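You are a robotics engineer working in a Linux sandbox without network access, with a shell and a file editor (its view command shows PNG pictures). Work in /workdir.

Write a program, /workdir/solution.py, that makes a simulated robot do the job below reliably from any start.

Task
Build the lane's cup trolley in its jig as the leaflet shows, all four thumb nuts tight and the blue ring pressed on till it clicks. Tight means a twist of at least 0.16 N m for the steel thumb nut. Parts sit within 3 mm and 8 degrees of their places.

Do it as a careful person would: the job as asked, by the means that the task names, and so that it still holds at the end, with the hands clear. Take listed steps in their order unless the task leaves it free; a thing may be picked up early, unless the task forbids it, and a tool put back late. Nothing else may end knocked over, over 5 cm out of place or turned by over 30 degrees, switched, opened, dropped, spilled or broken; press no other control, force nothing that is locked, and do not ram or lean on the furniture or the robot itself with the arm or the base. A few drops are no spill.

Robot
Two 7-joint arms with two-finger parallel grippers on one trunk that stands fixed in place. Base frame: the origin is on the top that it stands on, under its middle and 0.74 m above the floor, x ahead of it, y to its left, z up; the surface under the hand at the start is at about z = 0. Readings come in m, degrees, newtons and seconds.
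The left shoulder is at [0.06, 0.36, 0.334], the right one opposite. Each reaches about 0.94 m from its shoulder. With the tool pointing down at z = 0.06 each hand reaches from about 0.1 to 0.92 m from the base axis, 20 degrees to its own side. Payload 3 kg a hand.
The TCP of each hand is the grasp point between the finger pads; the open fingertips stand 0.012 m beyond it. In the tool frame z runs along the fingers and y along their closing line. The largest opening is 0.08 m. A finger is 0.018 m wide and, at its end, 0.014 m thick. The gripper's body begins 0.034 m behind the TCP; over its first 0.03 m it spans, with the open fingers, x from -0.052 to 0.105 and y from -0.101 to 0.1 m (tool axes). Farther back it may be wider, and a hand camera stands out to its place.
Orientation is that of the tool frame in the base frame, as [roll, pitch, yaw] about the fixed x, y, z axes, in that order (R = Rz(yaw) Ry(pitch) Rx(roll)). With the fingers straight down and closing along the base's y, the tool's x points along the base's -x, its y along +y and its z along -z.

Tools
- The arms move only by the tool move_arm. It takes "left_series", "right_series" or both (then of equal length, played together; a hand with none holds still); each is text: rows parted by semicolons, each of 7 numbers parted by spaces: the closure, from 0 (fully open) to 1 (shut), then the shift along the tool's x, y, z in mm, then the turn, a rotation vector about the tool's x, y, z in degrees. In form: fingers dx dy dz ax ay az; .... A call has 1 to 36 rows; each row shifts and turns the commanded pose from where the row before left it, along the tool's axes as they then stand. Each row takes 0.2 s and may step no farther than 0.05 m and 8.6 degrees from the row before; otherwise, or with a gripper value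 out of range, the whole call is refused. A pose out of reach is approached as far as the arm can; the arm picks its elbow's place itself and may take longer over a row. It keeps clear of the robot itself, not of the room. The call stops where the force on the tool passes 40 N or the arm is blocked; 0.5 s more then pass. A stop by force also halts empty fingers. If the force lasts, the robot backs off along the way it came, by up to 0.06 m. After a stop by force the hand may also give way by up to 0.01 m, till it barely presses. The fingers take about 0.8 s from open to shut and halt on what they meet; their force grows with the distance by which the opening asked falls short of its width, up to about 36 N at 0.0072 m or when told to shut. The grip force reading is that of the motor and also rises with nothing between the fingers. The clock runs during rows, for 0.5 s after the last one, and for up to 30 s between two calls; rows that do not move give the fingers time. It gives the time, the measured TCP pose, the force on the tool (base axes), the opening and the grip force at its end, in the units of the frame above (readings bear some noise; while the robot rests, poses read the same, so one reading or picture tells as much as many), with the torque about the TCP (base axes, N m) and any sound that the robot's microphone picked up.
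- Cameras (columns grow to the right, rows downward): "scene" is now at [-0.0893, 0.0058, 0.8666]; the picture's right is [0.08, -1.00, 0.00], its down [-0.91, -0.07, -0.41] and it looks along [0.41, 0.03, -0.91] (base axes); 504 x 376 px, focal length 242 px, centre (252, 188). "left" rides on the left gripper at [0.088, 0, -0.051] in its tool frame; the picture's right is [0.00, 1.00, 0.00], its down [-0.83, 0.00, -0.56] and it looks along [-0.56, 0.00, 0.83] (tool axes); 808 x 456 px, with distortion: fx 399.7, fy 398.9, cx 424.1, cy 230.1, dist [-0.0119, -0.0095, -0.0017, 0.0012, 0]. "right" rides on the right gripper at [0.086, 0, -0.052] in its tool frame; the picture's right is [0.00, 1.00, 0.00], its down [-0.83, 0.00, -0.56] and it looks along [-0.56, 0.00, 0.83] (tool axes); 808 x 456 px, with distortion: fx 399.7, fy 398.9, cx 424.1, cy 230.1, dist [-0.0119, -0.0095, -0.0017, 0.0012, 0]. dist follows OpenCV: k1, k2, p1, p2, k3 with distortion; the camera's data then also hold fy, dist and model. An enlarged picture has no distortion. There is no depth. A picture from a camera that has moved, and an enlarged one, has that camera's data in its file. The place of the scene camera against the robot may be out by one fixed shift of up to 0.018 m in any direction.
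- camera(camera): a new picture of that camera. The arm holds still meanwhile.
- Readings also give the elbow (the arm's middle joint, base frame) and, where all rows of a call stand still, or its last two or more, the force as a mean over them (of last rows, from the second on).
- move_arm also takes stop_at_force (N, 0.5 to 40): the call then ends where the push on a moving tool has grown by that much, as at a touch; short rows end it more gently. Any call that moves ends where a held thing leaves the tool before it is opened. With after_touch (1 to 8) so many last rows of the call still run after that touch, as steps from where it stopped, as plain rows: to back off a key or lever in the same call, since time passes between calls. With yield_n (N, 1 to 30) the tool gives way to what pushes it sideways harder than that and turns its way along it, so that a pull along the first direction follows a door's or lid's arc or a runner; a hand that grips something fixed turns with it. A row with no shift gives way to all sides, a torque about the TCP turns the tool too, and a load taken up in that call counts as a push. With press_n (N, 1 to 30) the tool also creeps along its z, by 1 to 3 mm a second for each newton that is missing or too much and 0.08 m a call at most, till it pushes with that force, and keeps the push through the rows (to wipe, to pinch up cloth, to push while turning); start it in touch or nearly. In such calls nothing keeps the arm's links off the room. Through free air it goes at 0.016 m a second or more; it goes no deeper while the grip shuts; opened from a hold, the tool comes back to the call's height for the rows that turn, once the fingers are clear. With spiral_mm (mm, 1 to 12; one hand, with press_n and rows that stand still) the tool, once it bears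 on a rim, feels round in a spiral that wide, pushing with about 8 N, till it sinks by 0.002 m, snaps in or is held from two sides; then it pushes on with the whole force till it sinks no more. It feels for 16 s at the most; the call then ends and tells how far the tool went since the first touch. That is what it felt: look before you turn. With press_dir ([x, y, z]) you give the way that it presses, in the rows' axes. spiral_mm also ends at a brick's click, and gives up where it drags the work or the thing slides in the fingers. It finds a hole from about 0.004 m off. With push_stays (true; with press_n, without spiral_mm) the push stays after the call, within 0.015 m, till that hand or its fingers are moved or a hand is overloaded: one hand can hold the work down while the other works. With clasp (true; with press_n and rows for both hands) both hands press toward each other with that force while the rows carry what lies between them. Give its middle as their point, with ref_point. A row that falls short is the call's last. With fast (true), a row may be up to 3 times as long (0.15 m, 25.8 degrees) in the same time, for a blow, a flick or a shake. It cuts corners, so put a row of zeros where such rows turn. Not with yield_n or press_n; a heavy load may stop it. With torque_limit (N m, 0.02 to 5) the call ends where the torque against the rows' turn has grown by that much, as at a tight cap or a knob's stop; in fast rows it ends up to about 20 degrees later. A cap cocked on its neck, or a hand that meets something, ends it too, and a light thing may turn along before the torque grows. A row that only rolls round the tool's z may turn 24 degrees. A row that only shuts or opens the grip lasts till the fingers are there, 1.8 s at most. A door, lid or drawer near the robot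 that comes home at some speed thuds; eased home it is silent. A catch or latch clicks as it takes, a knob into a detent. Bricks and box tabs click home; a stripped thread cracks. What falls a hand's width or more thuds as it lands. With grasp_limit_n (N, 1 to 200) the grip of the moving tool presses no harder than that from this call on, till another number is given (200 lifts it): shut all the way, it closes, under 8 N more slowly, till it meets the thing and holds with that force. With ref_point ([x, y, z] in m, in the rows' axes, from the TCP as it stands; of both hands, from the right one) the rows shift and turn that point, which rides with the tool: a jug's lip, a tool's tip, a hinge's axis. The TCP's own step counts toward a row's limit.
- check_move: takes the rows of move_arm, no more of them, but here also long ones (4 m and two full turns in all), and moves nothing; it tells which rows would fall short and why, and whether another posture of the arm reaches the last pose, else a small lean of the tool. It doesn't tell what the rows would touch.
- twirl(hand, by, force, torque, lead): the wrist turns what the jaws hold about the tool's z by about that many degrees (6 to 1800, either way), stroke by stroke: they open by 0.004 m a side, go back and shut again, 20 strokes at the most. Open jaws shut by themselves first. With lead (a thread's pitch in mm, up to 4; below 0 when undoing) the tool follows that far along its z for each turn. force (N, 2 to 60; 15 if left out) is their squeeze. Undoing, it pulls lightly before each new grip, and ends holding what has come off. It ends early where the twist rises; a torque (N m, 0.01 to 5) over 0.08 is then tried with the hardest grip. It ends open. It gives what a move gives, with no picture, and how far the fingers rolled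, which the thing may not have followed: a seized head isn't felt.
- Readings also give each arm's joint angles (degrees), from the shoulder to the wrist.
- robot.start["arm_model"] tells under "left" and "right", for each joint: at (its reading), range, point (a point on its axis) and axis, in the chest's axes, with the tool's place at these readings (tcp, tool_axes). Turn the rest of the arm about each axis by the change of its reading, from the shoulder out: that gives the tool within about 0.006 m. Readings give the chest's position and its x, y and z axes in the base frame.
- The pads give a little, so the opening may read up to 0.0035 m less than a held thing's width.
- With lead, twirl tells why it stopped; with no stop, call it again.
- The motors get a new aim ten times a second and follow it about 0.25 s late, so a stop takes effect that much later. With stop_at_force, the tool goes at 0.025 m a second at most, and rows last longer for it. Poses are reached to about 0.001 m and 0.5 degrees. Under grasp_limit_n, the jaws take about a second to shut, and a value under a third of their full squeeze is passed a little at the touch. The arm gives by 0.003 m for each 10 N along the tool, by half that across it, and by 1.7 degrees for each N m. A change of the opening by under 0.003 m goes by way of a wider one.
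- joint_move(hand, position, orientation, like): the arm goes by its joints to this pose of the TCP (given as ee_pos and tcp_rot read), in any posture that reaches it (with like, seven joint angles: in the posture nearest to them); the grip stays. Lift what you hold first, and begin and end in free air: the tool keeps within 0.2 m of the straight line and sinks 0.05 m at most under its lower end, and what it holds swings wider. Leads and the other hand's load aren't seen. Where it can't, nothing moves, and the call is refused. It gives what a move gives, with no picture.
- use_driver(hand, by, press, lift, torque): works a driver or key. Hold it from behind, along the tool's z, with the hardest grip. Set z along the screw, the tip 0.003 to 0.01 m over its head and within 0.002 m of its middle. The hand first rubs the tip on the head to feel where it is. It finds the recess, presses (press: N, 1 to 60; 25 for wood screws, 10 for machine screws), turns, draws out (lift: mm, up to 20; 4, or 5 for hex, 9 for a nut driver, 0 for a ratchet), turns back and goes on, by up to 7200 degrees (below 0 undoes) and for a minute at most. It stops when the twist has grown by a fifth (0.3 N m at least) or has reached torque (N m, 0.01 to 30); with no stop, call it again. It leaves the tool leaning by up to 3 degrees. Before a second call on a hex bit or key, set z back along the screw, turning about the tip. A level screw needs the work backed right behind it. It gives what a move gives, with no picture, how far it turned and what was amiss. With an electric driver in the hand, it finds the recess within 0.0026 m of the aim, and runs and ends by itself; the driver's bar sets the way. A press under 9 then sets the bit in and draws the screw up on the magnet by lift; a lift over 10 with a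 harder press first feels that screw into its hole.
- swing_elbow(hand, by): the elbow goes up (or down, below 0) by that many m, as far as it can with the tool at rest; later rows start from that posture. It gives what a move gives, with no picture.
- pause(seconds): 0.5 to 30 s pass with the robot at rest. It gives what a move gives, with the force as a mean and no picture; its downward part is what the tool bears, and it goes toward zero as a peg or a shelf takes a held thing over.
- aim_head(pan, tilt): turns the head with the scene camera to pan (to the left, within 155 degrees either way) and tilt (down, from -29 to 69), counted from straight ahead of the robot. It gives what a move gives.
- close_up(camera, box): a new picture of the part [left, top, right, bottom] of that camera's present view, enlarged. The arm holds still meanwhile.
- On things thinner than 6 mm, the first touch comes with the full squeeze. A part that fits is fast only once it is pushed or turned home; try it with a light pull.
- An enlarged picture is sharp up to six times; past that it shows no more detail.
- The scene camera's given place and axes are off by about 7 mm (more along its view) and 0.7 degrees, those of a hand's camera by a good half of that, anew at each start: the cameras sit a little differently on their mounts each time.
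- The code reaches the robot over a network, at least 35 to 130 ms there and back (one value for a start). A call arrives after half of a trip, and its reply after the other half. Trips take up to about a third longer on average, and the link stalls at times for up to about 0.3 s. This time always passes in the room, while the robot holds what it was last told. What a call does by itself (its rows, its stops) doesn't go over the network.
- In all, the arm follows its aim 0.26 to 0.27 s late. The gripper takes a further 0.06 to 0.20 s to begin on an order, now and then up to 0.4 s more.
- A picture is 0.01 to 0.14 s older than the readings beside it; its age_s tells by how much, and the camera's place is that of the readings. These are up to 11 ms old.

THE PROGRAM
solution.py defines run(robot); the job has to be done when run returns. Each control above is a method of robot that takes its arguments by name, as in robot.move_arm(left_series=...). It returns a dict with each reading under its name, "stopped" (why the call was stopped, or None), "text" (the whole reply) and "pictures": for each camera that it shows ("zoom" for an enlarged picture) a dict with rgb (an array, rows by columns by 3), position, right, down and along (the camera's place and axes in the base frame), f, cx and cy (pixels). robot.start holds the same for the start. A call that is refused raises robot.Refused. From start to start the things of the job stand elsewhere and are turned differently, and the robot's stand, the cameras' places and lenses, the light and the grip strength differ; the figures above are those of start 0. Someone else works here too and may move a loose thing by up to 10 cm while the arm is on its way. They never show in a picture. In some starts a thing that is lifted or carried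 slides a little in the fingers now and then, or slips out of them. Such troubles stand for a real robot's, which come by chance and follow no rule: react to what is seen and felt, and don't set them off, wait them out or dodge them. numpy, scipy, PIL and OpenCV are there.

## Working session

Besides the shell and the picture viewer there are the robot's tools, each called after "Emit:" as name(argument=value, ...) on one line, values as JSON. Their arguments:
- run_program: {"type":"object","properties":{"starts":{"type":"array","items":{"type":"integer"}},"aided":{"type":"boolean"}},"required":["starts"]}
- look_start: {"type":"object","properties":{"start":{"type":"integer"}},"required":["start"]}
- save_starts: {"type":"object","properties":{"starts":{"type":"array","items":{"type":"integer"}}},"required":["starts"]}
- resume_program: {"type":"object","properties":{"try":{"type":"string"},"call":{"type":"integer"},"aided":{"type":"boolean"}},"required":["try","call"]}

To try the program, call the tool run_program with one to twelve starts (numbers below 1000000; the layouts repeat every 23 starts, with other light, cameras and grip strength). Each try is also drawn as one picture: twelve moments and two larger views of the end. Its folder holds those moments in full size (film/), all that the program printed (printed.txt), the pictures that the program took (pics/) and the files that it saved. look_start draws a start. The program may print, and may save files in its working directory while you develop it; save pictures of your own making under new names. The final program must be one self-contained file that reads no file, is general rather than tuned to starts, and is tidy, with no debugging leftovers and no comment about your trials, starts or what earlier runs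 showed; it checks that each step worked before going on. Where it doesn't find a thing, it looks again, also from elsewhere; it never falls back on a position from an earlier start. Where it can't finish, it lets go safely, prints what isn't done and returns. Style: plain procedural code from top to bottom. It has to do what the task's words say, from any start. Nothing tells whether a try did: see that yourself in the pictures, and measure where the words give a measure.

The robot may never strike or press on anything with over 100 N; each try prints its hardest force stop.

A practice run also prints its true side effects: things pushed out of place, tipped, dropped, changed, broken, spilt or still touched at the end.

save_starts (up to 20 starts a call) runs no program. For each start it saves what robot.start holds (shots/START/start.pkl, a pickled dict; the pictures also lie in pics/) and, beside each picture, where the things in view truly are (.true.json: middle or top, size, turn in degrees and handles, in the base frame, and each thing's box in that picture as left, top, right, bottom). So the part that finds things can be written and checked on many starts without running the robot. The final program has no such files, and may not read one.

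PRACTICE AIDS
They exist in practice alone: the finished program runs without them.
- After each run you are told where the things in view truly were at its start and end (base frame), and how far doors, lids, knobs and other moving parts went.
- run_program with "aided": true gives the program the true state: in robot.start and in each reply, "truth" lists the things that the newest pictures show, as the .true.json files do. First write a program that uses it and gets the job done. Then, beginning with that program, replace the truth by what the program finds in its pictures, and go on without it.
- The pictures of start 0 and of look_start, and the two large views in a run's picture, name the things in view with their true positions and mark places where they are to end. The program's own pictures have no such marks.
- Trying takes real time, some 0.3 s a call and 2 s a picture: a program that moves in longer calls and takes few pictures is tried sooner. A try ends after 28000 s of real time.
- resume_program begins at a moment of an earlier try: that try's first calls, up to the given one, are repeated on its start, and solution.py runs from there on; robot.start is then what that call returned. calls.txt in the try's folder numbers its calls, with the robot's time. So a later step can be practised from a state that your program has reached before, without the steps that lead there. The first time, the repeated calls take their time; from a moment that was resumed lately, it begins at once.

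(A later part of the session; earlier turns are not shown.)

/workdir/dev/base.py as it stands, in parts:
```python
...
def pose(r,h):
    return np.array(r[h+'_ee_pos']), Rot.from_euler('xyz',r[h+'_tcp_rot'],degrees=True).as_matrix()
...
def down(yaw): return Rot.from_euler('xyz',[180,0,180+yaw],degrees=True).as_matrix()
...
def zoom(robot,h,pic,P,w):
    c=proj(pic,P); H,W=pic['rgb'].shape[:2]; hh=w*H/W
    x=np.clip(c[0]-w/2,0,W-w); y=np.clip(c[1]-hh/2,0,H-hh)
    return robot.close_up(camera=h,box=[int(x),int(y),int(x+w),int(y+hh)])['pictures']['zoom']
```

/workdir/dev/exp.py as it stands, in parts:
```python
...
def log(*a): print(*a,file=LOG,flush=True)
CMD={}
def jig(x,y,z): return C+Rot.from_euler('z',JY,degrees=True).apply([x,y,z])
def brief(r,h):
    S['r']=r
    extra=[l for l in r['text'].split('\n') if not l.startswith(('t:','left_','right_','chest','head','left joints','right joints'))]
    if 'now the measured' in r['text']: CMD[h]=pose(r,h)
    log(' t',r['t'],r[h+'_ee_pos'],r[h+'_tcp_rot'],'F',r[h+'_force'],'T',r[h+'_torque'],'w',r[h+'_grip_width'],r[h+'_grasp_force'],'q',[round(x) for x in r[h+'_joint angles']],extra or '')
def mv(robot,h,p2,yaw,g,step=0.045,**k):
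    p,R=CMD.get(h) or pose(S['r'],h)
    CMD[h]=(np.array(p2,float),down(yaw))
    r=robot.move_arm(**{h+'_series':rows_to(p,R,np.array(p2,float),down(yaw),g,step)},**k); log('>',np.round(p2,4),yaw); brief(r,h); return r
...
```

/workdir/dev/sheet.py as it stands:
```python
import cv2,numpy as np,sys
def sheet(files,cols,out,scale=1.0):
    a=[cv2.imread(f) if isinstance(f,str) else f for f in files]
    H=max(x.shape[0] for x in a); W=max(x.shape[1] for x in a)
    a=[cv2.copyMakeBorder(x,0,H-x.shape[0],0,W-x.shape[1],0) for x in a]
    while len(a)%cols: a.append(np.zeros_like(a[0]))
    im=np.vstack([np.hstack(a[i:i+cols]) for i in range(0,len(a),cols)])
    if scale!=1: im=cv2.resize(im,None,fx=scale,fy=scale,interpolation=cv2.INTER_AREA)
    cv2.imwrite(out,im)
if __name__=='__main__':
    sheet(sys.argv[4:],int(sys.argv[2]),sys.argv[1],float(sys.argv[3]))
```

```bash
cd /workdir; head -5 runs/007_start0/log.txt | cut -c1-200; head -3 runs/007_start0/calls.txt; cat > dev/kin.py <<'E'
import numpy as np
UPPER,FORE,KNEE,WRIST,FLANGE=0.316,0.384,0.0825,0.088,0.207
LIM=np.array([[-164.0, 164.0], [-99.0, 99.0], [-164.0, 164.0], [6.0, 174.0], [-164.0, 164.0], [-33.0, 179.0], [-209.0, 119.0]])
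SIDE={'right':1,'left':-1}
def shoulder(h): return np.array([0.06,-0.36*SIDE[h],0.3338])
def rot(axis,deg):
    a=np.radians(deg); c,s=np.cos(a),np.sin(a); R=np.zeros(np.shape(a)+(3,3)); i,j=(axis+1)%3,(axis+2)%3
    R[...,axis,axis]=1; R[...,i,i]=c; R[...,j,j]=c; R[...,i,j]=-s; R[...,j,i]=s
    return R
def fk(h,q):
    """points: shoulder, upper end, elbow, fore start, wrist, joint 7, tcp; and tool axes"""
    q=np.asarray(q,float); s=SIDE[h]
    A=rot(2,s*q[...,0])@rot(1,q[...,1])@rot(2,s*q[...,2])
    S=shoulder(h)+0*A[...,0]
    U=S+UPPER*A[...,2]; E=U+KNEE*A[...,0]
    B=A@rot(1,q[...,3]); F=E-KNEE*B[...,0]; W=F+FORE*B[...,2]
    C=B@rot(2,s*q[...,4])@rot(1,q[...,5])
    J=W-WRIST*C[...,0]; T=C@rot(2,s*q[...,6])
    return np.stack([S,U,E,F,W,J,J+FLANGE*T[...,2]],-2),T
def unit(v): return v/np.linalg.norm(v,axis=-1,keepdims=True)
def ik(h,p,R,j7):
    """all postures for the tool pose at the given last joint angles"""
    s=SIDE[h]; j7=np.asarray(j7,float)
    C=R@rot(2,-s*j7)
    d=p-FLANGE*C[...,2]+WRIST*C[...,0]-shoulder(h); L=np.linalg.norm(d,axis=-1)
    a,b=np.hypot(UPPER,KNEE),np.hypot(FORE,KNEE)
    out=[]
    with np.errstate(invalid='ignore'):
        j4=np.degrees(np.arccos((L*L-a*a-b*b)/(2*a*b))+np.arctan2(KNEE,UPPER)+np.arctan2(KNEE,FORE))
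        B4=rot(1,j4)
        v=np.array([KNEE,0,UPPER])@B4+[-KNEE,0,FORE]      # shoulder to wrist in forearm axes
        u=np.einsum('...i,...ij->...j',d,C)
        for flip in (1,-1):
            j6=np.degrees(-np.arctan2(u[...,0],u[...,2])+flip*np.arccos(v[...,2]/np.hypot(u[...,0],u[...,2])))
            D=C@rot(1,-j6); w=np.einsum('...i,...ij->...j',d,D)
            j5=np.degrees(-np.arctan2(w[...,1]*np.sign(v[...,0]),w[...,0]*np.sign(v[...,0])))
            A=D@rot(2,-j5)@rot(1,-j4)
            for back in (1,-1):
                j1=np.degrees(np.arctan2(back*A[...,1,2],back*A[...,0,2])); j2=back*np.degrees(np.arccos(np.clip(A[...,2,2],-1,1)))
                j3=np.degrees(np.arctan2(back*A[...,2,1],-back*A[...,2,0]))
                out.append(np.stack([s*j1,j2,s*j3,j4,s*j5,(j6+100)%360-100,j7+0*j4],-1))
    return np.stack(out)
def swivel(h,q):
    P,T=fk(h,q); d=unit(P[...,4,:]-P[...,0,:]); e=P[...,2,:]-P[...,0,:]
    side=unit(np.cross(d,[0,0,1])); up=np.cross(side,d)
    return np.degrees(np.arctan2((e*side).sum(-1)*SIDE[h],(e*up).sum(-1)))
E
cat > /tmp/t3.py <<'E'
import sys;sys.path.insert(0,'dev')
from kin import *
np.set_printoptions(suppress=True,precision=4,linewidth=200)
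for h,q in [('left',[-22.4, -23.43, -0.92, 139.79, -0.41, 63.65, -23.05]),('right',[37.82, 26.47, 4.32, 89.83, -2.14, 63.75, 42.63]),('right',[-13,70,80,125,-78,71,63]),('left',[-23.9, -92.0, 87.2, 173.8, 87.4, 92.3, -17.8])]:
    P,T=fk(h,q); print(P[[2,4,6]].ravel(),T.T.ravel()); print(ik(h,P[-1],T,q[6]).round(1))
for q in [[52, -7, 4, 132, 1, 56, -14],[49, 54, 29, 76, -27, 57, 13],[52, 62, 26, 73, -29, 51, 14],[46, 55, 34, 76, -33, 59, 16],[23, 24, 37, 131, -26, 33, 35],[24, 23, 36, 131, -26, 33, 35],[-13, 70, 80, 125, -78, 71, 63],[48, 88, 64, 46, -70, 73, 21],[-7, 59, 74, 123, -70, 61, 61],[-16, 58, 75, 127, -71, 59, 54],[-44, 42, 109, 132, -42, 71, 60],[21.8, -36.8, -11.4, 139.5, -6.6, 76.7, 14.1]]:
    P,T=fk('right',q); print(q,swivel('right',q).round(),P[2],(P[:,0]-P[:,1])*.7071)
E
python3 /tmp/t3.py
```

```text
== bush
> [0.363 0.232 0.11 ] -45
 t 101.5 [0.3629, 0.2326, 0.1098] [179.9, 0.2, 134.9] F [-0.4, 0.4, -0.2] T [0.0, -0.01, -0.03] w 0.028 0.1 q [-3, -8, 30, 169, 12, 18, -30] 
> [0.363 0.232 0.022] -45
 t 103.0 [0.3635, 0.2324, 0.0234] [179.9, 0.1, 134.8] F [0.9, -0.1, 0.3] T [0.0, 0.0, -0.01] w 0.028 0.1 q [11, 17, 1, 163, -40, 1, 8] 
1 1.4 s move_arm
2 4.1 s move_arm
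3 6.5 s move_arm
[0.0133 0.3422 0.6565 0.3633 0.4919 0.56   0.4443 0.5263 0.3529] [-1.     -0.0002  0.0002 -0.0002  1.     -0.0001 -0.0002 -0.0001 -1.    ]
[[ -23.4  134.7 -180.   139.8 -179.6  185.1  -23. ]
 [ 156.6 -134.7    0.   139.8 -179.6  185.1  -23. ]
 [ 157.6   23.4  179.1  139.8   -0.4   63.6  -23. ]
 [ -22.4  -23.4   -0.9  139.8   -0.4   63.6  -23. ]]
[ 0.2256 -0.2236  0.58    0.5079  0.0322  0.4843  0.5728  0.0919  0.2774] [-1.     -0.0001 -0.0003 -0.0001  1.      0.0004  0.0003  0.0004 -1.    ]
[[  40.   125.2  178.5   89.8 -177.9  144.6   42.6]
 [-140.  -125.2   -1.5   89.8 -177.9  144.6   42.6]
 [  37.8   26.5    4.3   89.8   -2.1   63.7   42.6]
 [-142.2  -26.5 -175.7   89.8   -2.1   63.7   42.6]]
[ 0.3724 -0.3487  0.4284  0.3337  0.0259  0.3171  0.3047  0.1081  0.1098] [-0.7059 -0.7082  0.0109 -0.7083  0.7059  0.0005 -0.008  -0.0074 -0.9999]
[[ -14.7  108.2   94.7  125.  -102.   104.3   63. ]
 [ 165.3 -108.2  -85.3  125.  -102.   104.3   63. ]
 [ -13.    70.    80.   125.   -78.    71.    63. ]
 [ 167.   -70.  -100.   125.   -78.    71.    63. ]]
[-0.1955  0.1567  0.3268  0.195   0.1948  0.3458  0.2787  0.2216  0.1388] [-1.      0.0017  0.0003  0.0017  1.      0.0005 -0.0003  0.0005 -1.    ]
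[[ 155.9  105.5  -89.1  173.8   92.6  105.4  -17.8]
 [ -24.1 -105.5   90.9  173.8   92.6  105.4  -17.8]
 [ 156.1   92.   -92.8  173.8   87.4   92.3  -17.8]
 [ -23.9  -92.    87.2  173.8   87.4   92.3  -17.8]]
[52, -7, 4, 132, 1, 56, -14] -1.0 [ 0.082  -0.3224  0.6575] [0.297  0.3017 0.286  0.2764 0.2184 0.2025 0.202 ]
[49, 54, 29, 76, -27, 57, 13] 23.0 [ 0.2254 -0.1088  0.4612] [ 0.297   0.2791  0.2363  0.2421  0.0433 -0.0104 -0.0125]
[52, 62, 26, 73, -29, 51, 14] 23.0 [ 0.2247 -0.0904  0.4167] [ 0.297   0.263   0.2228  0.2261  0.0353 -0.02   -0.0226]
[46, 55, 34, 76, -33, 59, 16] 27.0 [ 0.2339 -0.1135  0.459 ] [ 0.297   0.2925  0.2457  0.2558  0.0431 -0.0143 -0.0122]
[23, 24, 37, 131, -26, 33, 35] 14.0 [ 0.2143 -0.2406  0.5957] [0.297  0.3451 0.3216 0.3157 0.1948 0.1444 0.1438]
[24, 23, 36, 131, -26, 33, 35] 13.0 [ 0.2092 -0.2405  0.5986] [0.297  0.3412 0.318  0.3114 0.1945 0.1439 0.146 ]
[-13, 70, 80, 125, -78, 71, 63] 68.0 [ 0.3724 -0.3487  0.4284] [0.297  0.5488 0.5099 0.5414 0.2176 0.1391 0.1391]
[48, 88, 64, 46, -70, 73, 21] 65.0 [ 0.2171 -0.0748  0.3087] [ 0.297   0.2805  0.2063  0.2547 -0.0074 -0.0702 -0.0701]
[-7, 59, 74, 123, -70, 61, 61] 56.0 [ 0.3501 -0.3157  0.4771] [0.297  0.5104 0.4708 0.496  0.2002 0.1229 0.1219]
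[-16, 58, 75, 127, -71, 59, 54] 55.0 [ 0.3504 -0.3604  0.4831] [0.297  0.5314 0.5026 0.5342 0.256  0.1824 0.1792]
[-44, 42, 109, 132, -42, 71, 60] 44.0 [ 0.2519 -0.4369  0.5866] [0.297  0.5084 0.4871 0.5138 0.2682 0.2085 0.2095]
[21.8, -36.8, -11.4, 139.5, -6.6, 76.7, 14.1] 10.0 [-0.0496 -0.4214  0.6353] [0.297  0.2224 0.2629 0.2811 0.4724 0.5175 0.5166]
```

```bash
cd /workdir
cat dev/base.py dev/kin.py dev/exp.py > solution.py; cat >> solution.py <<'E'
def best(h,p,yaw,q0):
    Q=ik(h,np.array(p),down(yaw),np.arange(-205,116,5.)).reshape(-1,7)
    m=np.minimum(Q-LIM[:,0],LIM[:,1]-Q); ok=np.nan_to_num(m,nan=-1).min(1)>2
    Q=Q[ok]; m=m[ok]
    if not len(Q): return None
    c=np.abs(swivel(h,Q))+np.abs(Q-q0).sum(1)*0.05+(np.maximum(0,12-m)**2).sum(1)
    return Q[c.argmin()]
def jm(robot,h,p,yaw):
    q=best(h,p,yaw,S['r'][h+'_joint angles'])
    log('>',h,p,yaw,None if q is None else (q.round().tolist(),swivel(h,q).round()))
    if q is None: return
    try:
        r=robot.joint_move(hand=h,position=list(p),orientation=[180,0,(yaw+360)%360-180],like=q.tolist()); brief(r,h)
        r=robot.check_move(**{h+'_series':'0 0 0 %.1f 0 0 0'%((p[2]-0.015)*1000)}); log('   ',r['text'][:200])
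    except robot.Refused as e: log('  refused',e)
def run(robot):
    S['r']=robot.start
    mv(robot,'right',[0.57,0.09,0.43],0,0)
    jm(robot,'right',[0.28,-0.20,0.43],30)
    h='left'
    jm(robot,h,[0.42,0.25,0.12],-20)
    for P,yaw in [((0.198,0.277),170),((0.368,0.127),-45),((0.286,0.39),0),((0.286,0.39),-180),((0.368,0.127),-135),((0.075,0.105),-90),((0.049,0.164),90),((0.049,0.164),0),((0.065,-0.128),-90),((0.154,-0.151),-90),((0.3,-0.12),-90),((0.7,0.2),-30)]:
        jm(robot,h,[*P,0.12],yaw)
    jm(robot,h,[0.35,0.1,0.3],180-20)
    robot.camera(camera='left')
    jm(robot,h,[0.3,0.65,0.35],45)
    h='right'
    for P,yaw in [((0.368,0.127),45),((0.312,0.334),70),((0.286,0.39),70),((0.286,0.39),160),((0.198,0.277),70),((0.049,0.164),90),((0.073,0.185),90),((0.075,0.105),90),((0.178,0.23),70),((0.368,0.127),45)]:
        jm(robot,h,[*P,0.12],yaw)
E
```

```text
(no output)
```

Emit:
run_program(starts=[0])

```text
start 0: the program ran to its end; ended at 58 s after 45 calls; force stops 0; side effects: none; picture: runs/009_start0/film.png
truly, at the start (base frame, m): brass bush middle [0.585, 0.338, 0.013], turned -147.0 degrees; guide wheel middle [0.514, 0.218, 0.007], turned 15.0 degrees; guide wheel middle [0.286, 0.39, 0.007], turned -33.0 degrees; brass bush middle [0.595, 0.255, 0.013], turned -30.0 degrees; guide wheel middle [0.389, 0.324, 0.007], turned -100.0 degrees; guide wheel middle [0.555, 0.398, 0.007], turned -110.0 degrees; belt clamp middle [0.489, 0.301, 0.008], turned 120.0 degrees; sensor tag middle [0.509, 0.127, 0.01], turned -87.0 degrees; trolley deck middle [0.303, -0.076, 0.018], turned -115.0 degrees; steel thumb nut middle [0.075, 0.105, 0.007], turned -80.0 degrees; steel thumb nut middle [0.196, 0.062, 0.007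], turned 2.0 degrees; steel thumb nut middle [0.262, 0.033, 0.007], turned -58.0 degrees; cup ring middle [0.198, 0.277, 0.011], turned 103.0 degrees; leaflet middle [0.572, -0.077, 0.133], turned -135.0 degrees; trolley chassis middle [0.368, 0.127, 0.034], turned -135.0 degrees
truly, at the end (base frame, m): brass bush middle [0.585, 0.338, 0.013], turned -147.0 degrees; guide wheel middle [0.514, 0.218, 0.007], turned 15.0 degrees; brass bush middle [0.363, 0.232, 0.013], turned -42.0 degrees; guide wheel middle [0.286, 0.39, 0.007], turned -33.0 degrees; brass bush middle [0.595, 0.255, 0.013], turned -30.0 degrees; guide wheel middle [0.389, 0.324, 0.007], turned -100.0 degrees; brass bush middle [0.312, 0.334, 0.013], turned 52.0 degrees; guide wheel middle [0.555, 0.398, 0.007], turned -110.0 degrees; belt clamp middle [0.489, 0.301, 0.008], turned 120.0 degrees; sensor tag middle [0.509, 0.127, 0.01], turned -87.0 degrees; trolley deck middle [0.303, -0.076, 0.018], turned -115.0 degrees; steel thumb nut middle [0.075, 0.105, 0.007], turned -80.0 degrees; steel thumb nut middle [0.196, 0.062, 0.007], turned 2.0 degrees; steel thumb nut middle [0.436, -0.002, 0.007], turned -12.0 degrees; steel thumb nut middle [0.262, 0.033, 0.007], turned -58.0 degrees; cup ring middle [0.198, 0.277, 0.011], turned 103.0 degrees
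```

```bash
cd /workdir; sed -E 's/ F \[.*\] T \[.*\] w [0-9.]+ [0-9.]+//' runs/009_start0/log.txt | cut -c1-330; ls runs/009_start0/pics
```

```text
> [0.57 0.09 0.43] 0
 t 1.4 [0.5704, 0.0888, 0.4297] [180.0, 0.0, -180.0] q [38, 24, 5, 72, -2, 84, 42] 
> right [0.28, -0.2, 0.43] 30 ([34.0, -54.0, 1.0, 149.0, 1.0, 85.0, 5.0], np.float64(-2.0))
 t 4.3 [0.2798, -0.2006, 0.4303] [179.8, -0.1, -150.3] q [34, -54, 2, 148, 1, 85, 5] 
    every row is in reach
> left [0.42, 0.25, 0.12] -20 ([-6.0, -3.0, 24.0, 161.0, 3.0, 22.0, -5.0], np.float64(-1.0))
 t 6.2 [0.4204, 0.2498, 0.1205] [179.8, -0.1, 160.1] q [-3, -2, 21, 160, 2, 22, -4] 
    every row is in reach
> left [0.198, 0.277, 0.12] 170 ([-25.0, -13.0, 44.0, 170.0, -155.0, -22.0, -15.0], np.float64(-9.0))
  refused it found no way there; nothing moved
> left [0.368, 0.127, 0.12] -45 ([-9.0, -2.0, 47.0, 159.0, 3.0, 22.0, -10.0], np.float64(-1.0))
 t 7.7 [0.3677, 0.1264, 0.1201] [179.9, 0.0, 135.3] q [8, -1, 30, 159, 1, 22, -8] 
    every row is in reach
> left [0.286, 0.39, 0.12] 0 ([-89.0, 11.0, 90.0, 157.0, 154.0, -25.0, -155.0], np.float64(11.0))
 t 11.9 [0.2856, 0.3896, 0.1202] [-180.0, 0.0, 179.9] q [-90, 13, 93, 158, 149, -26, -148] 
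    every row is in reach
> left [0.286, 0.39, 0.12] -180 ([-89.0, 11.0, 90.0, 157.0, 154.0, -25.0, 25.0], np.float64(11.0))
 t 16.8 [0.286, 0.3899, 0.1204] [179.9, 0.1, 0.1] q [-89, 11, 90, 158, 154, -25, 25] 
    every row is in reach
> left [0.368, 0.127, 0.12] -135 ([-88.0, 2.0, 124.0, 159.0, -4.0, 22.0, -95.0], np.float64(2.0))
 t 21.3 [0.368, 0.1269, 0.12] [180.0, 0.0, 45.0] q [-76, 3, 112, 159, -7, 22, -93] 
    every row is in reach
> left [0.075, 0.105, 0.12] -90 ([21.0, 13.0, 74.0, 153.0, 152.0, -27.0, -150.0], np.float64(12.0))
 t 25.7 [0.0749, 0.1053, 0.1197] [179.8, 0.2, 90.0] q [18, 14, 78, 153, 148, -27, -145] 
    left hand would fall short: row 1 (row 1: the arm would meet the robot's body; short by 0.057 m and 0.0 degrees; another posture of the arm reaches the last pose)
> left [0.049, 0.164, 0.12] 90 ([-9.0, 12.0, 113.0, 164.0, 152.0, -24.0, 40.0], np.float64(11.0))
 t 31.0 [0.0491, 0.164, 0.1198] [-179.7, 0.0, -90.0] q [-9, 12, 113, 164, 152, -24, 41] 
    left hand would fall short: row 1 (row 1: the arm would meet the robot's body; short by 0.058 m and 0.0 degrees; another posture of the arm reaches the last pose)
> left [0.049, 0.164, 0.12] 0 ([-9.0, 12.0, 113.0, 164.0, 152.0, -24.0, -50.0], np.float64(11.0))
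 t 34.0 [0.0486, 0.1639, 0.1197] [-179.9, 0.0, 179.9] q [-9, 12, 113, 164, 152, -23, -50] 
    left hand would fall short: row 1 (row 1: the arm would meet the robot's body; short by 0.1 m and 0.0 degrees; no clear posture reaches the last pose from here; it does with the tool turned by [11.0, 
> left [0.065, -0.128, 0.12] -90 ([87.0, 12.0, 2.0, 140.0, -1.0, 28.0, 0.0], np.float64(0.0))
  refused it found no way there; nothing moved
> left [0.154, -0.151, 0.12] -90 ([78.0, 16.0, 1.0, 134.0, -1.0, 31.0, -10.0], np.float64(0.0))
 t 38.4 [0.1538, -0.1511, 0.1202] [-179.8, 0.1, 90.0] q [76, 16, 4, 134, -2, 31, -9] 
    every row is in reach
> left [0.3, -0.12, 0.12] -90 ([59.0, 18.0, 4.0, 130.0, -2.0, 32.0, -25.0], np.float64(1.0))
 t 39.8 [0.3, -0.1197, 0.1196] [-179.7, 0.1, 90.0] q [58, 18, 5, 130, -2, 32, -25] 
    every row is in reach
> left [0.7, 0.2, 0.12] -30 ([12.0, 34.0, 2.0, 102.0, -2.0, 44.0, -15.0], np.float64(1.0))
 t 41.9 [0.7004, 0.201, 0.1193] [-179.8, 0.2, 150.0] q [12, 34, 2, 102, -1, 44, -16] 
    every row is in reach
> left [0.35, 0.1, 0.3] 160 ([37.0, -26.0, 4.0, 150.0, 2.0, 56.0, -160.0], np.float64(-2.0))
 t 46.1 [0.3501, 0.1003, 0.3003] [-180.0, 0.0, -20.1] q [38, -26, 4, 150, 2, 56, -160] 
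    every row is in reach
> left [0.3, 0.65, 0.35] 45 ([-50.0, -31.0, -1.0, 147.0, -0.0, 65.0, -5.0], np.float64(1.0))
 t 50.6 [0.3001, 0.6501, 0.3503] [-179.9, 0.0, -135.1] q [-47, -31, -3, 147, -2, 65, -4] 
    every row is in reach
> right [0.368, 0.127, 0.12] 45 ([53.0, 23.0, 5.0, 122.0, -3.0, 35.0, 15.0], np.float64(2.0))
 t 53.6 [0.368, 0.1269, 0.1195] [180.0, 0.0, -135.0] q [52, 23, 5, 122, -4, 35, 15] 
    every row is in reach
> right [0.312, 0.334, 0.12] 70 ([70.0, 48.0, -0.0, 78.0, 0.0, 54.0, 0.0], np.float64(-0.0))
  refused it found no way there; nothing moved
> right [0.286, 0.39, 0.12] 70 ([71.0, 60.0, 5.0, 57.0, -5.0, 64.0, 5.0], np.float64(4.0))
  refused it found no way there; nothing moved
> right [0.286, 0.39, 0.12] 160 ([71.0, 60.0, 5.0, 57.0, -5.0, 64.0, -85.0], np.float64(4.0))
  refused it found no way there; nothing moved
> right [0.198, 0.277, 0.12] 70 ([74.0, 33.0, 4.0, 104.0, -4.0, 43.0, 10.0], np.float64(2.0))
  refused it found no way there; nothing moved
> right [0.049, 0.164, 0.12] 90 ([94.0, 16.0, -3.0, 133.0, 2.0, 31.0, 0.0], np.float64(-1.0))
  refused it found no way there; nothing moved
> right [0.073, 0.185, 0.12] 90 ([85.0, 19.0, 3.0, 128.0, -2.0, 33.0, 0.0], np.float64(1.0))
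 t 55.5 [0.0726, 0.1845, 0.12] [180.0, -0.1, -89.8] q [83, 19, 5, 128, -3, 33, 1] 
    every row is in reach
> right [0.075, 0.105, 0.12] 90 ([80.0, 9.0, 7.0, 144.0, -3.0, 27.0, 0.0], np.float64(1.0))
  refused it found no way there; nothing moved
> right [0.178, 0.23, 0.12] 70 ([76.0, 26.0, 3.0, 116.0, -2.0, 38.0, 10.0], np.float64(1.0))
  refused it found no way there; nothing moved
> right [0.368, 0.127, 0.12] 45 ([53.0, 23.0, 5.0, 122.0, -3.0, 35.0, 15.0], np.float64(2.0))
 t 58.1 [0.3672, 0.1277, 0.1208] [-180.0, 0.1, -135.0] q [53, 23, 5, 122, -3, 35, 15] 
    every row is in reach
000_left.json
000_left.png
000_right.json
000_right.png
000_scene.json
000_scene.png
036_left.json
036_left.png
```

```bash
cd /workdir; cat runs/009_start0/pics/036_left.json; python3 dev/sheet.py /tmp/a.png 2 1 runs/009_start0/pics/036_left.png runs/009_start0/film/04*.png runs/009_start0/film/11*.png runs/009_start0/film/06*.png
```

```text
{"position": [0.4323, 0.0708, 0.3502], "right": [-0.3422, -0.9396, -0.0014], "down": [-0.776, 0.2818, 0.5642], "along": [-0.5297, 0.1942, -0.8256], "f": 399.7, "cx": 424.1, "cy": 230.1, "fy": 398.9, "dist": [-0.0119, -0.0095, -0.0017, 0.0012, 0], "model": "radial", "age_s": 0.047}
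```

View /tmp/a.png

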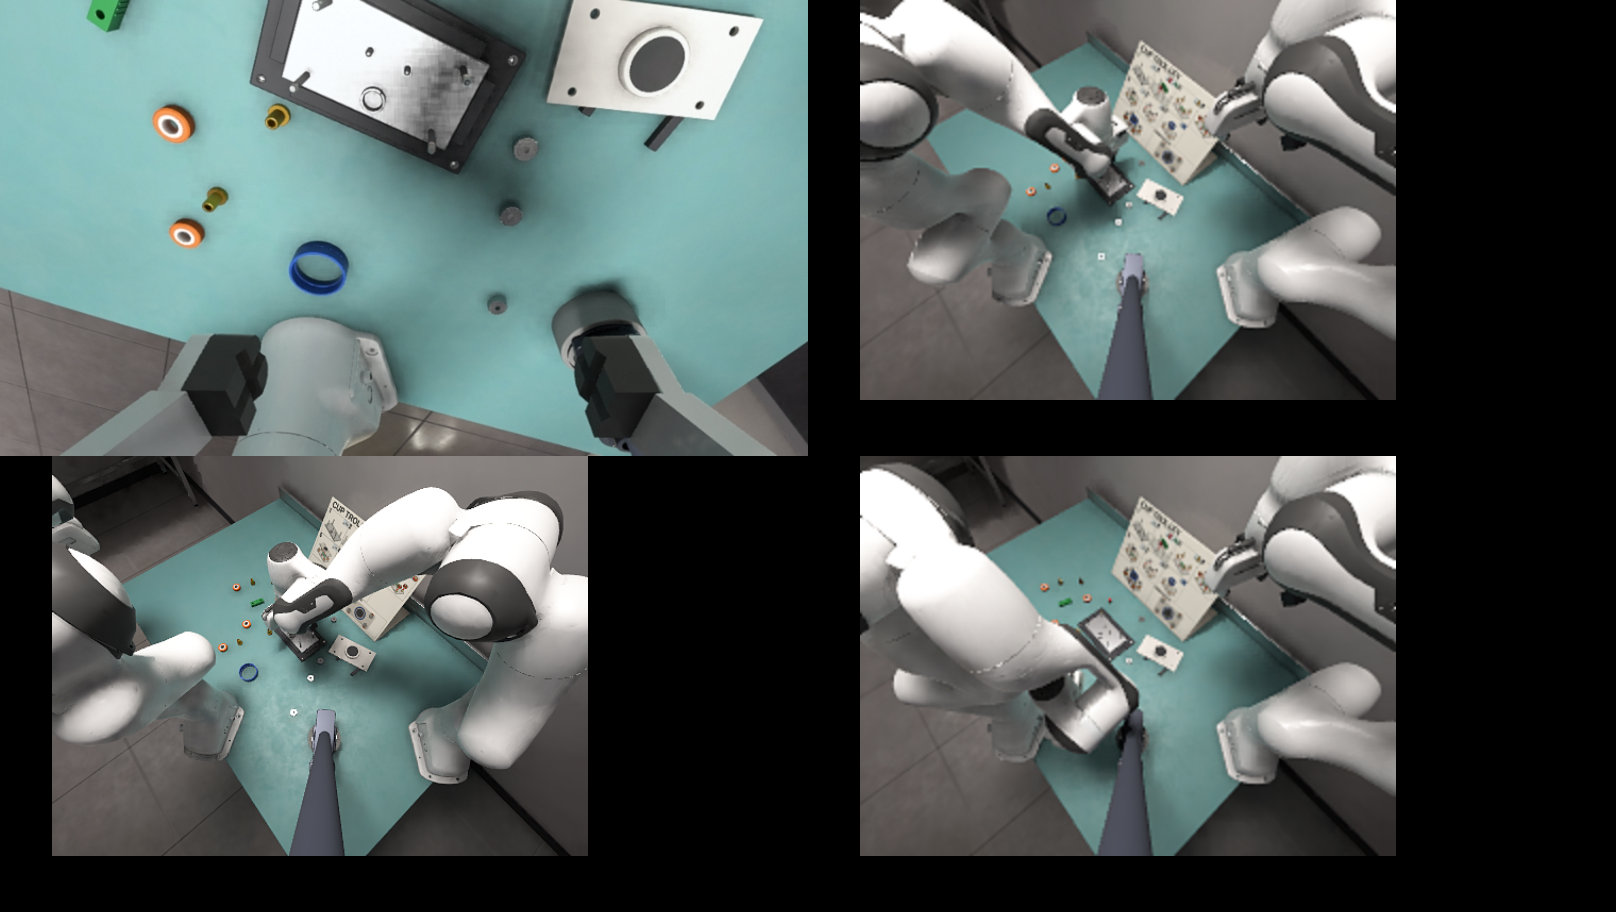

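```bash
cd /workdir
cat >> dev/exp.py <<'E'
def best(h,p,R,q0):
    Q=ik(h,np.array(p),R,np.arange(-205,116,5.)).reshape(-1,7)
    m=np.minimum(Q-LIM[:,0],LIM[:,1]-Q); ok=np.nan_to_num(m,nan=-1).min(1)>2
    Q=Q[ok]; m=m[ok]
    if not len(Q): return None
    c=np.abs(swivel(h,Q))+np.abs(Q-q0).sum(1)*0.05+(np.maximum(0,12-m)**2).sum(1)
    return Q[c.argmin()]
def jm(robot,h,p,yaw):
    R=down(yaw) if np.isscalar(yaw) else yaw
    q=best(h,p,R,S['r'][h+'_joint angles'])
    log('>>',h,np.round(p,4),None if q is None else (q.round().tolist(),swivel(h,q).round()))
    r=robot.joint_move(hand=h,position=list(p),orientation=Rot.from_matrix(R).as_euler('xyz',degrees=True).tolist(),like=q.tolist()); CMD[h]=(np.array(p),R); brief(r,h)
E
cat dev/base.py dev/kin.py dev/exp.py > solution.py; cat >> solution.py <<'E'
def run(robot):
    S['r']=robot.start
    mv(robot,'right',[0.57,0.09,0.43],0,0)
    jm(robot,'right',[0.28,-0.20,0.43],30)
    h='left'
    jm(robot,h,[0.40,0.22,0.32],down(-150)@rot(1,-45))
    robot.camera(camera='left')
    jm(robot,h,[0.40,0.10,0.25],down(-110)@rot(1,-70))
    pic=robot.camera(camera='left')['pictures']['left']
    zoom(robot,'left',pic,[0.28,-0.2,0.46],400)
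    jm(robot,'right',[0.28,-0.20,0.43],110)
    zoom(robot,'left',pic,[0.28,-0.2,0.46],400)
    jm(robot,'right',[0.28,-0.20,0.43],30)
    stud=jig(.0563,-.0294,0)
    jm(robot,h,[0.3,0.15,0.12],-135)
    # stud at tool (x,y); the TCP stands in front of the jig
    for x,y in [(-0.036,0),(-0.044,0),(-0.044,0.06),(-0.044,-0.06),(0.044,0),(0.06,0),(0.08,0),(0.097,0),(0.088,0.025),(0.088,-0.025),(0.044,-0.05),(0.06,0.025)]:
        yaw=-45 if x<0 else -225
        R=down(yaw); p=stud-R@[x,y,0]
        if y>0.01 and x<0 or y<-0.01 and x>0: p=jig(-.0563,-.0294,0)-R@[x,y,0]
        if np.abs(Rot.from_matrix(pose(S['r'],h)[1].T@R).magnitude())>0.3: jm(robot,h,[p[0],p[1],0.12],yaw)
        mv(robot,h,[p[0],p[1],0.06],yaw,0.8)
        log('probe',x,y)
        mv(robot,h,[p[0],p[1],0.0205 if abs(x)<0.04 else 0.014],yaw,0.8,0.005,stop_at_force=3)
        mv(robot,h,[p[0],p[1],0.06],yaw,0.8)
E
```

```text
(no output)
```

Emit:
run_program(starts=[0])

```text
start 0: the program crashed; ended at 39 s after 25 calls; force stops 0; side effects: none; picture: runs/010_start0/film.png
truly, at the start (base frame, m): brass bush middle [0.585, 0.338, 0.013], turned -147.0 degrees; guide wheel middle [0.514, 0.218, 0.007], turned 15.0 degrees; guide wheel middle [0.286, 0.39, 0.007], turned -33.0 degrees; brass bush middle [0.595, 0.255, 0.013], turned -30.0 degrees; guide wheel middle [0.389, 0.324, 0.007], turned -100.0 degrees; guide wheel middle [0.555, 0.398, 0.007], turned -110.0 degrees; belt clamp middle [0.489, 0.301, 0.008], turned 120.0 degrees; sensor tag middle [0.509, 0.127, 0.01], turned -87.0 degrees; trolley deck middle [0.303, -0.076, 0.018], turned -115.0 degrees; steel thumb nut middle [0.075, 0.105, 0.007], turned -80.0 degrees; steel thumb nut middle [0.196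, 0.062, 0.007], turned 2.0 degrees; steel thumb nut middle [0.262, 0.033, 0.007], turned -58.0 degrees; cup ring middle [0.198, 0.277, 0.011], turned 103.0 degrees; leaflet middle [0.572, -0.077, 0.133], turned -135.0 degrees; trolley chassis middle [0.368, 0.127, 0.034], turned -135.0 degrees
truly, at the end (base frame, m): guide wheel middle [0.514, 0.218, 0.007], turned 15.0 degrees; brass bush middle [0.363, 0.232, 0.013], turned -42.0 degrees; brass bush middle [0.595, 0.255, 0.013], turned -30.0 degrees; belt clamp middle [0.489, 0.301, 0.008], turned 120.0 degrees; sensor tag middle [0.509, 0.127, 0.01], turned -87.0 degrees; trolley deck middle [0.303, -0.076, 0.018], turned -115.0 degrees; steel thumb nut middle [0.075, 0.105, 0.007], turned -80.0 degrees; steel thumb nut middle [0.196, 0.062, 0.007], turned 2.0 degrees; steel thumb nut middle [0.436, -0.002, 0.007], turned -12.0 degrees; steel thumb nut middle [0.262, 0.033, 0.007], turned -58.0 degrees; cup ring middle [0.198, 0.277, 0.011], turned 103.0 degrees; trolley chassis middle [0.368, 0.127, 0.033], turned -135.0 degrees; leaflet middle [0.572, -0.077, 0.133], turned -135.0 degrees
Traceback (most recent call last):
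  File "solution.py", line 142, in run
    if np.abs(Rot.from_matrix(pose(S['r'],h)[1].T@R).magnitude())>0.3: jm(robot,h,[p[0],p[1],0.12],yaw)
                                                                       ~~^^^^^^^^^^^^^^^^^^^^^^^^^^^^^^
  File "solution.py", line 121, in jm
    r=robot.joint_move(hand=h,position=list(p),orientation=Rot.from_matrix(R).as_euler('xyz',degrees=True).tolist(),like=q.tolist()); CMD[h]=(np.array(p),R); brief(r,h)
Refused: it found no way there; nothing moved
```

```bash
cd /workdir; grep -A2 probe runs/010_start0/log.txt | grep -v "^>" | grep -v "^--"| sed -E 's/ T \[.*\] w [0-9.]+ [0-9.]+ q \[[^]]*\]//' | cut -c1-150; python3 dev/sheet.py /tmp/a.png 2 1 $(ls runs/010_start0/pics/*.png | tail -4); cat $(ls runs/010_start0/pics/*left.json | head -2 | tail -1)
```

```text
probe -0.036 0
 t 24.9 [0.2811, 0.134, 0.0204] [180.0, -0.1, 135.0] F [-1.4, 0.9, 0.6] ["stopped in row 8 (left hand): the force on the tool changed by as much as wa
probe -0.044 0
 t 29.1 [0.276, 0.1406, 0.0139] [180.0, -0.1, 135.0] F [-0.3, -0.5, 0.0] 
probe -0.044 0.06
 t 33.6 [0.3121, 0.1767, 0.013] [-180.0, -0.1, 134.9] F [-0.8, 0.8, -0.3] 
probe -0.044 -0.06
 t 37.9 [0.3182, 0.1812, 0.0129] [-180.0, -0.1, 134.9] F [-0.5, -0.4, -0.2] 
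{"position": [0.485, 0.2698, 0.2937], "right": [0.5015, -0.8652, 0.0004], "down": [-0.1651, -0.0953, 0.9817], "along": [-0.8493, -0.4923, -0.1905], "f": 399.7, "cx": 424.1, "cy": 230.1, "fy": 398.9, "dist": [-0.0119, -0.0095, -0.0017, 0.0012, 0], "model": "radial", "age_s": 0.031}
```

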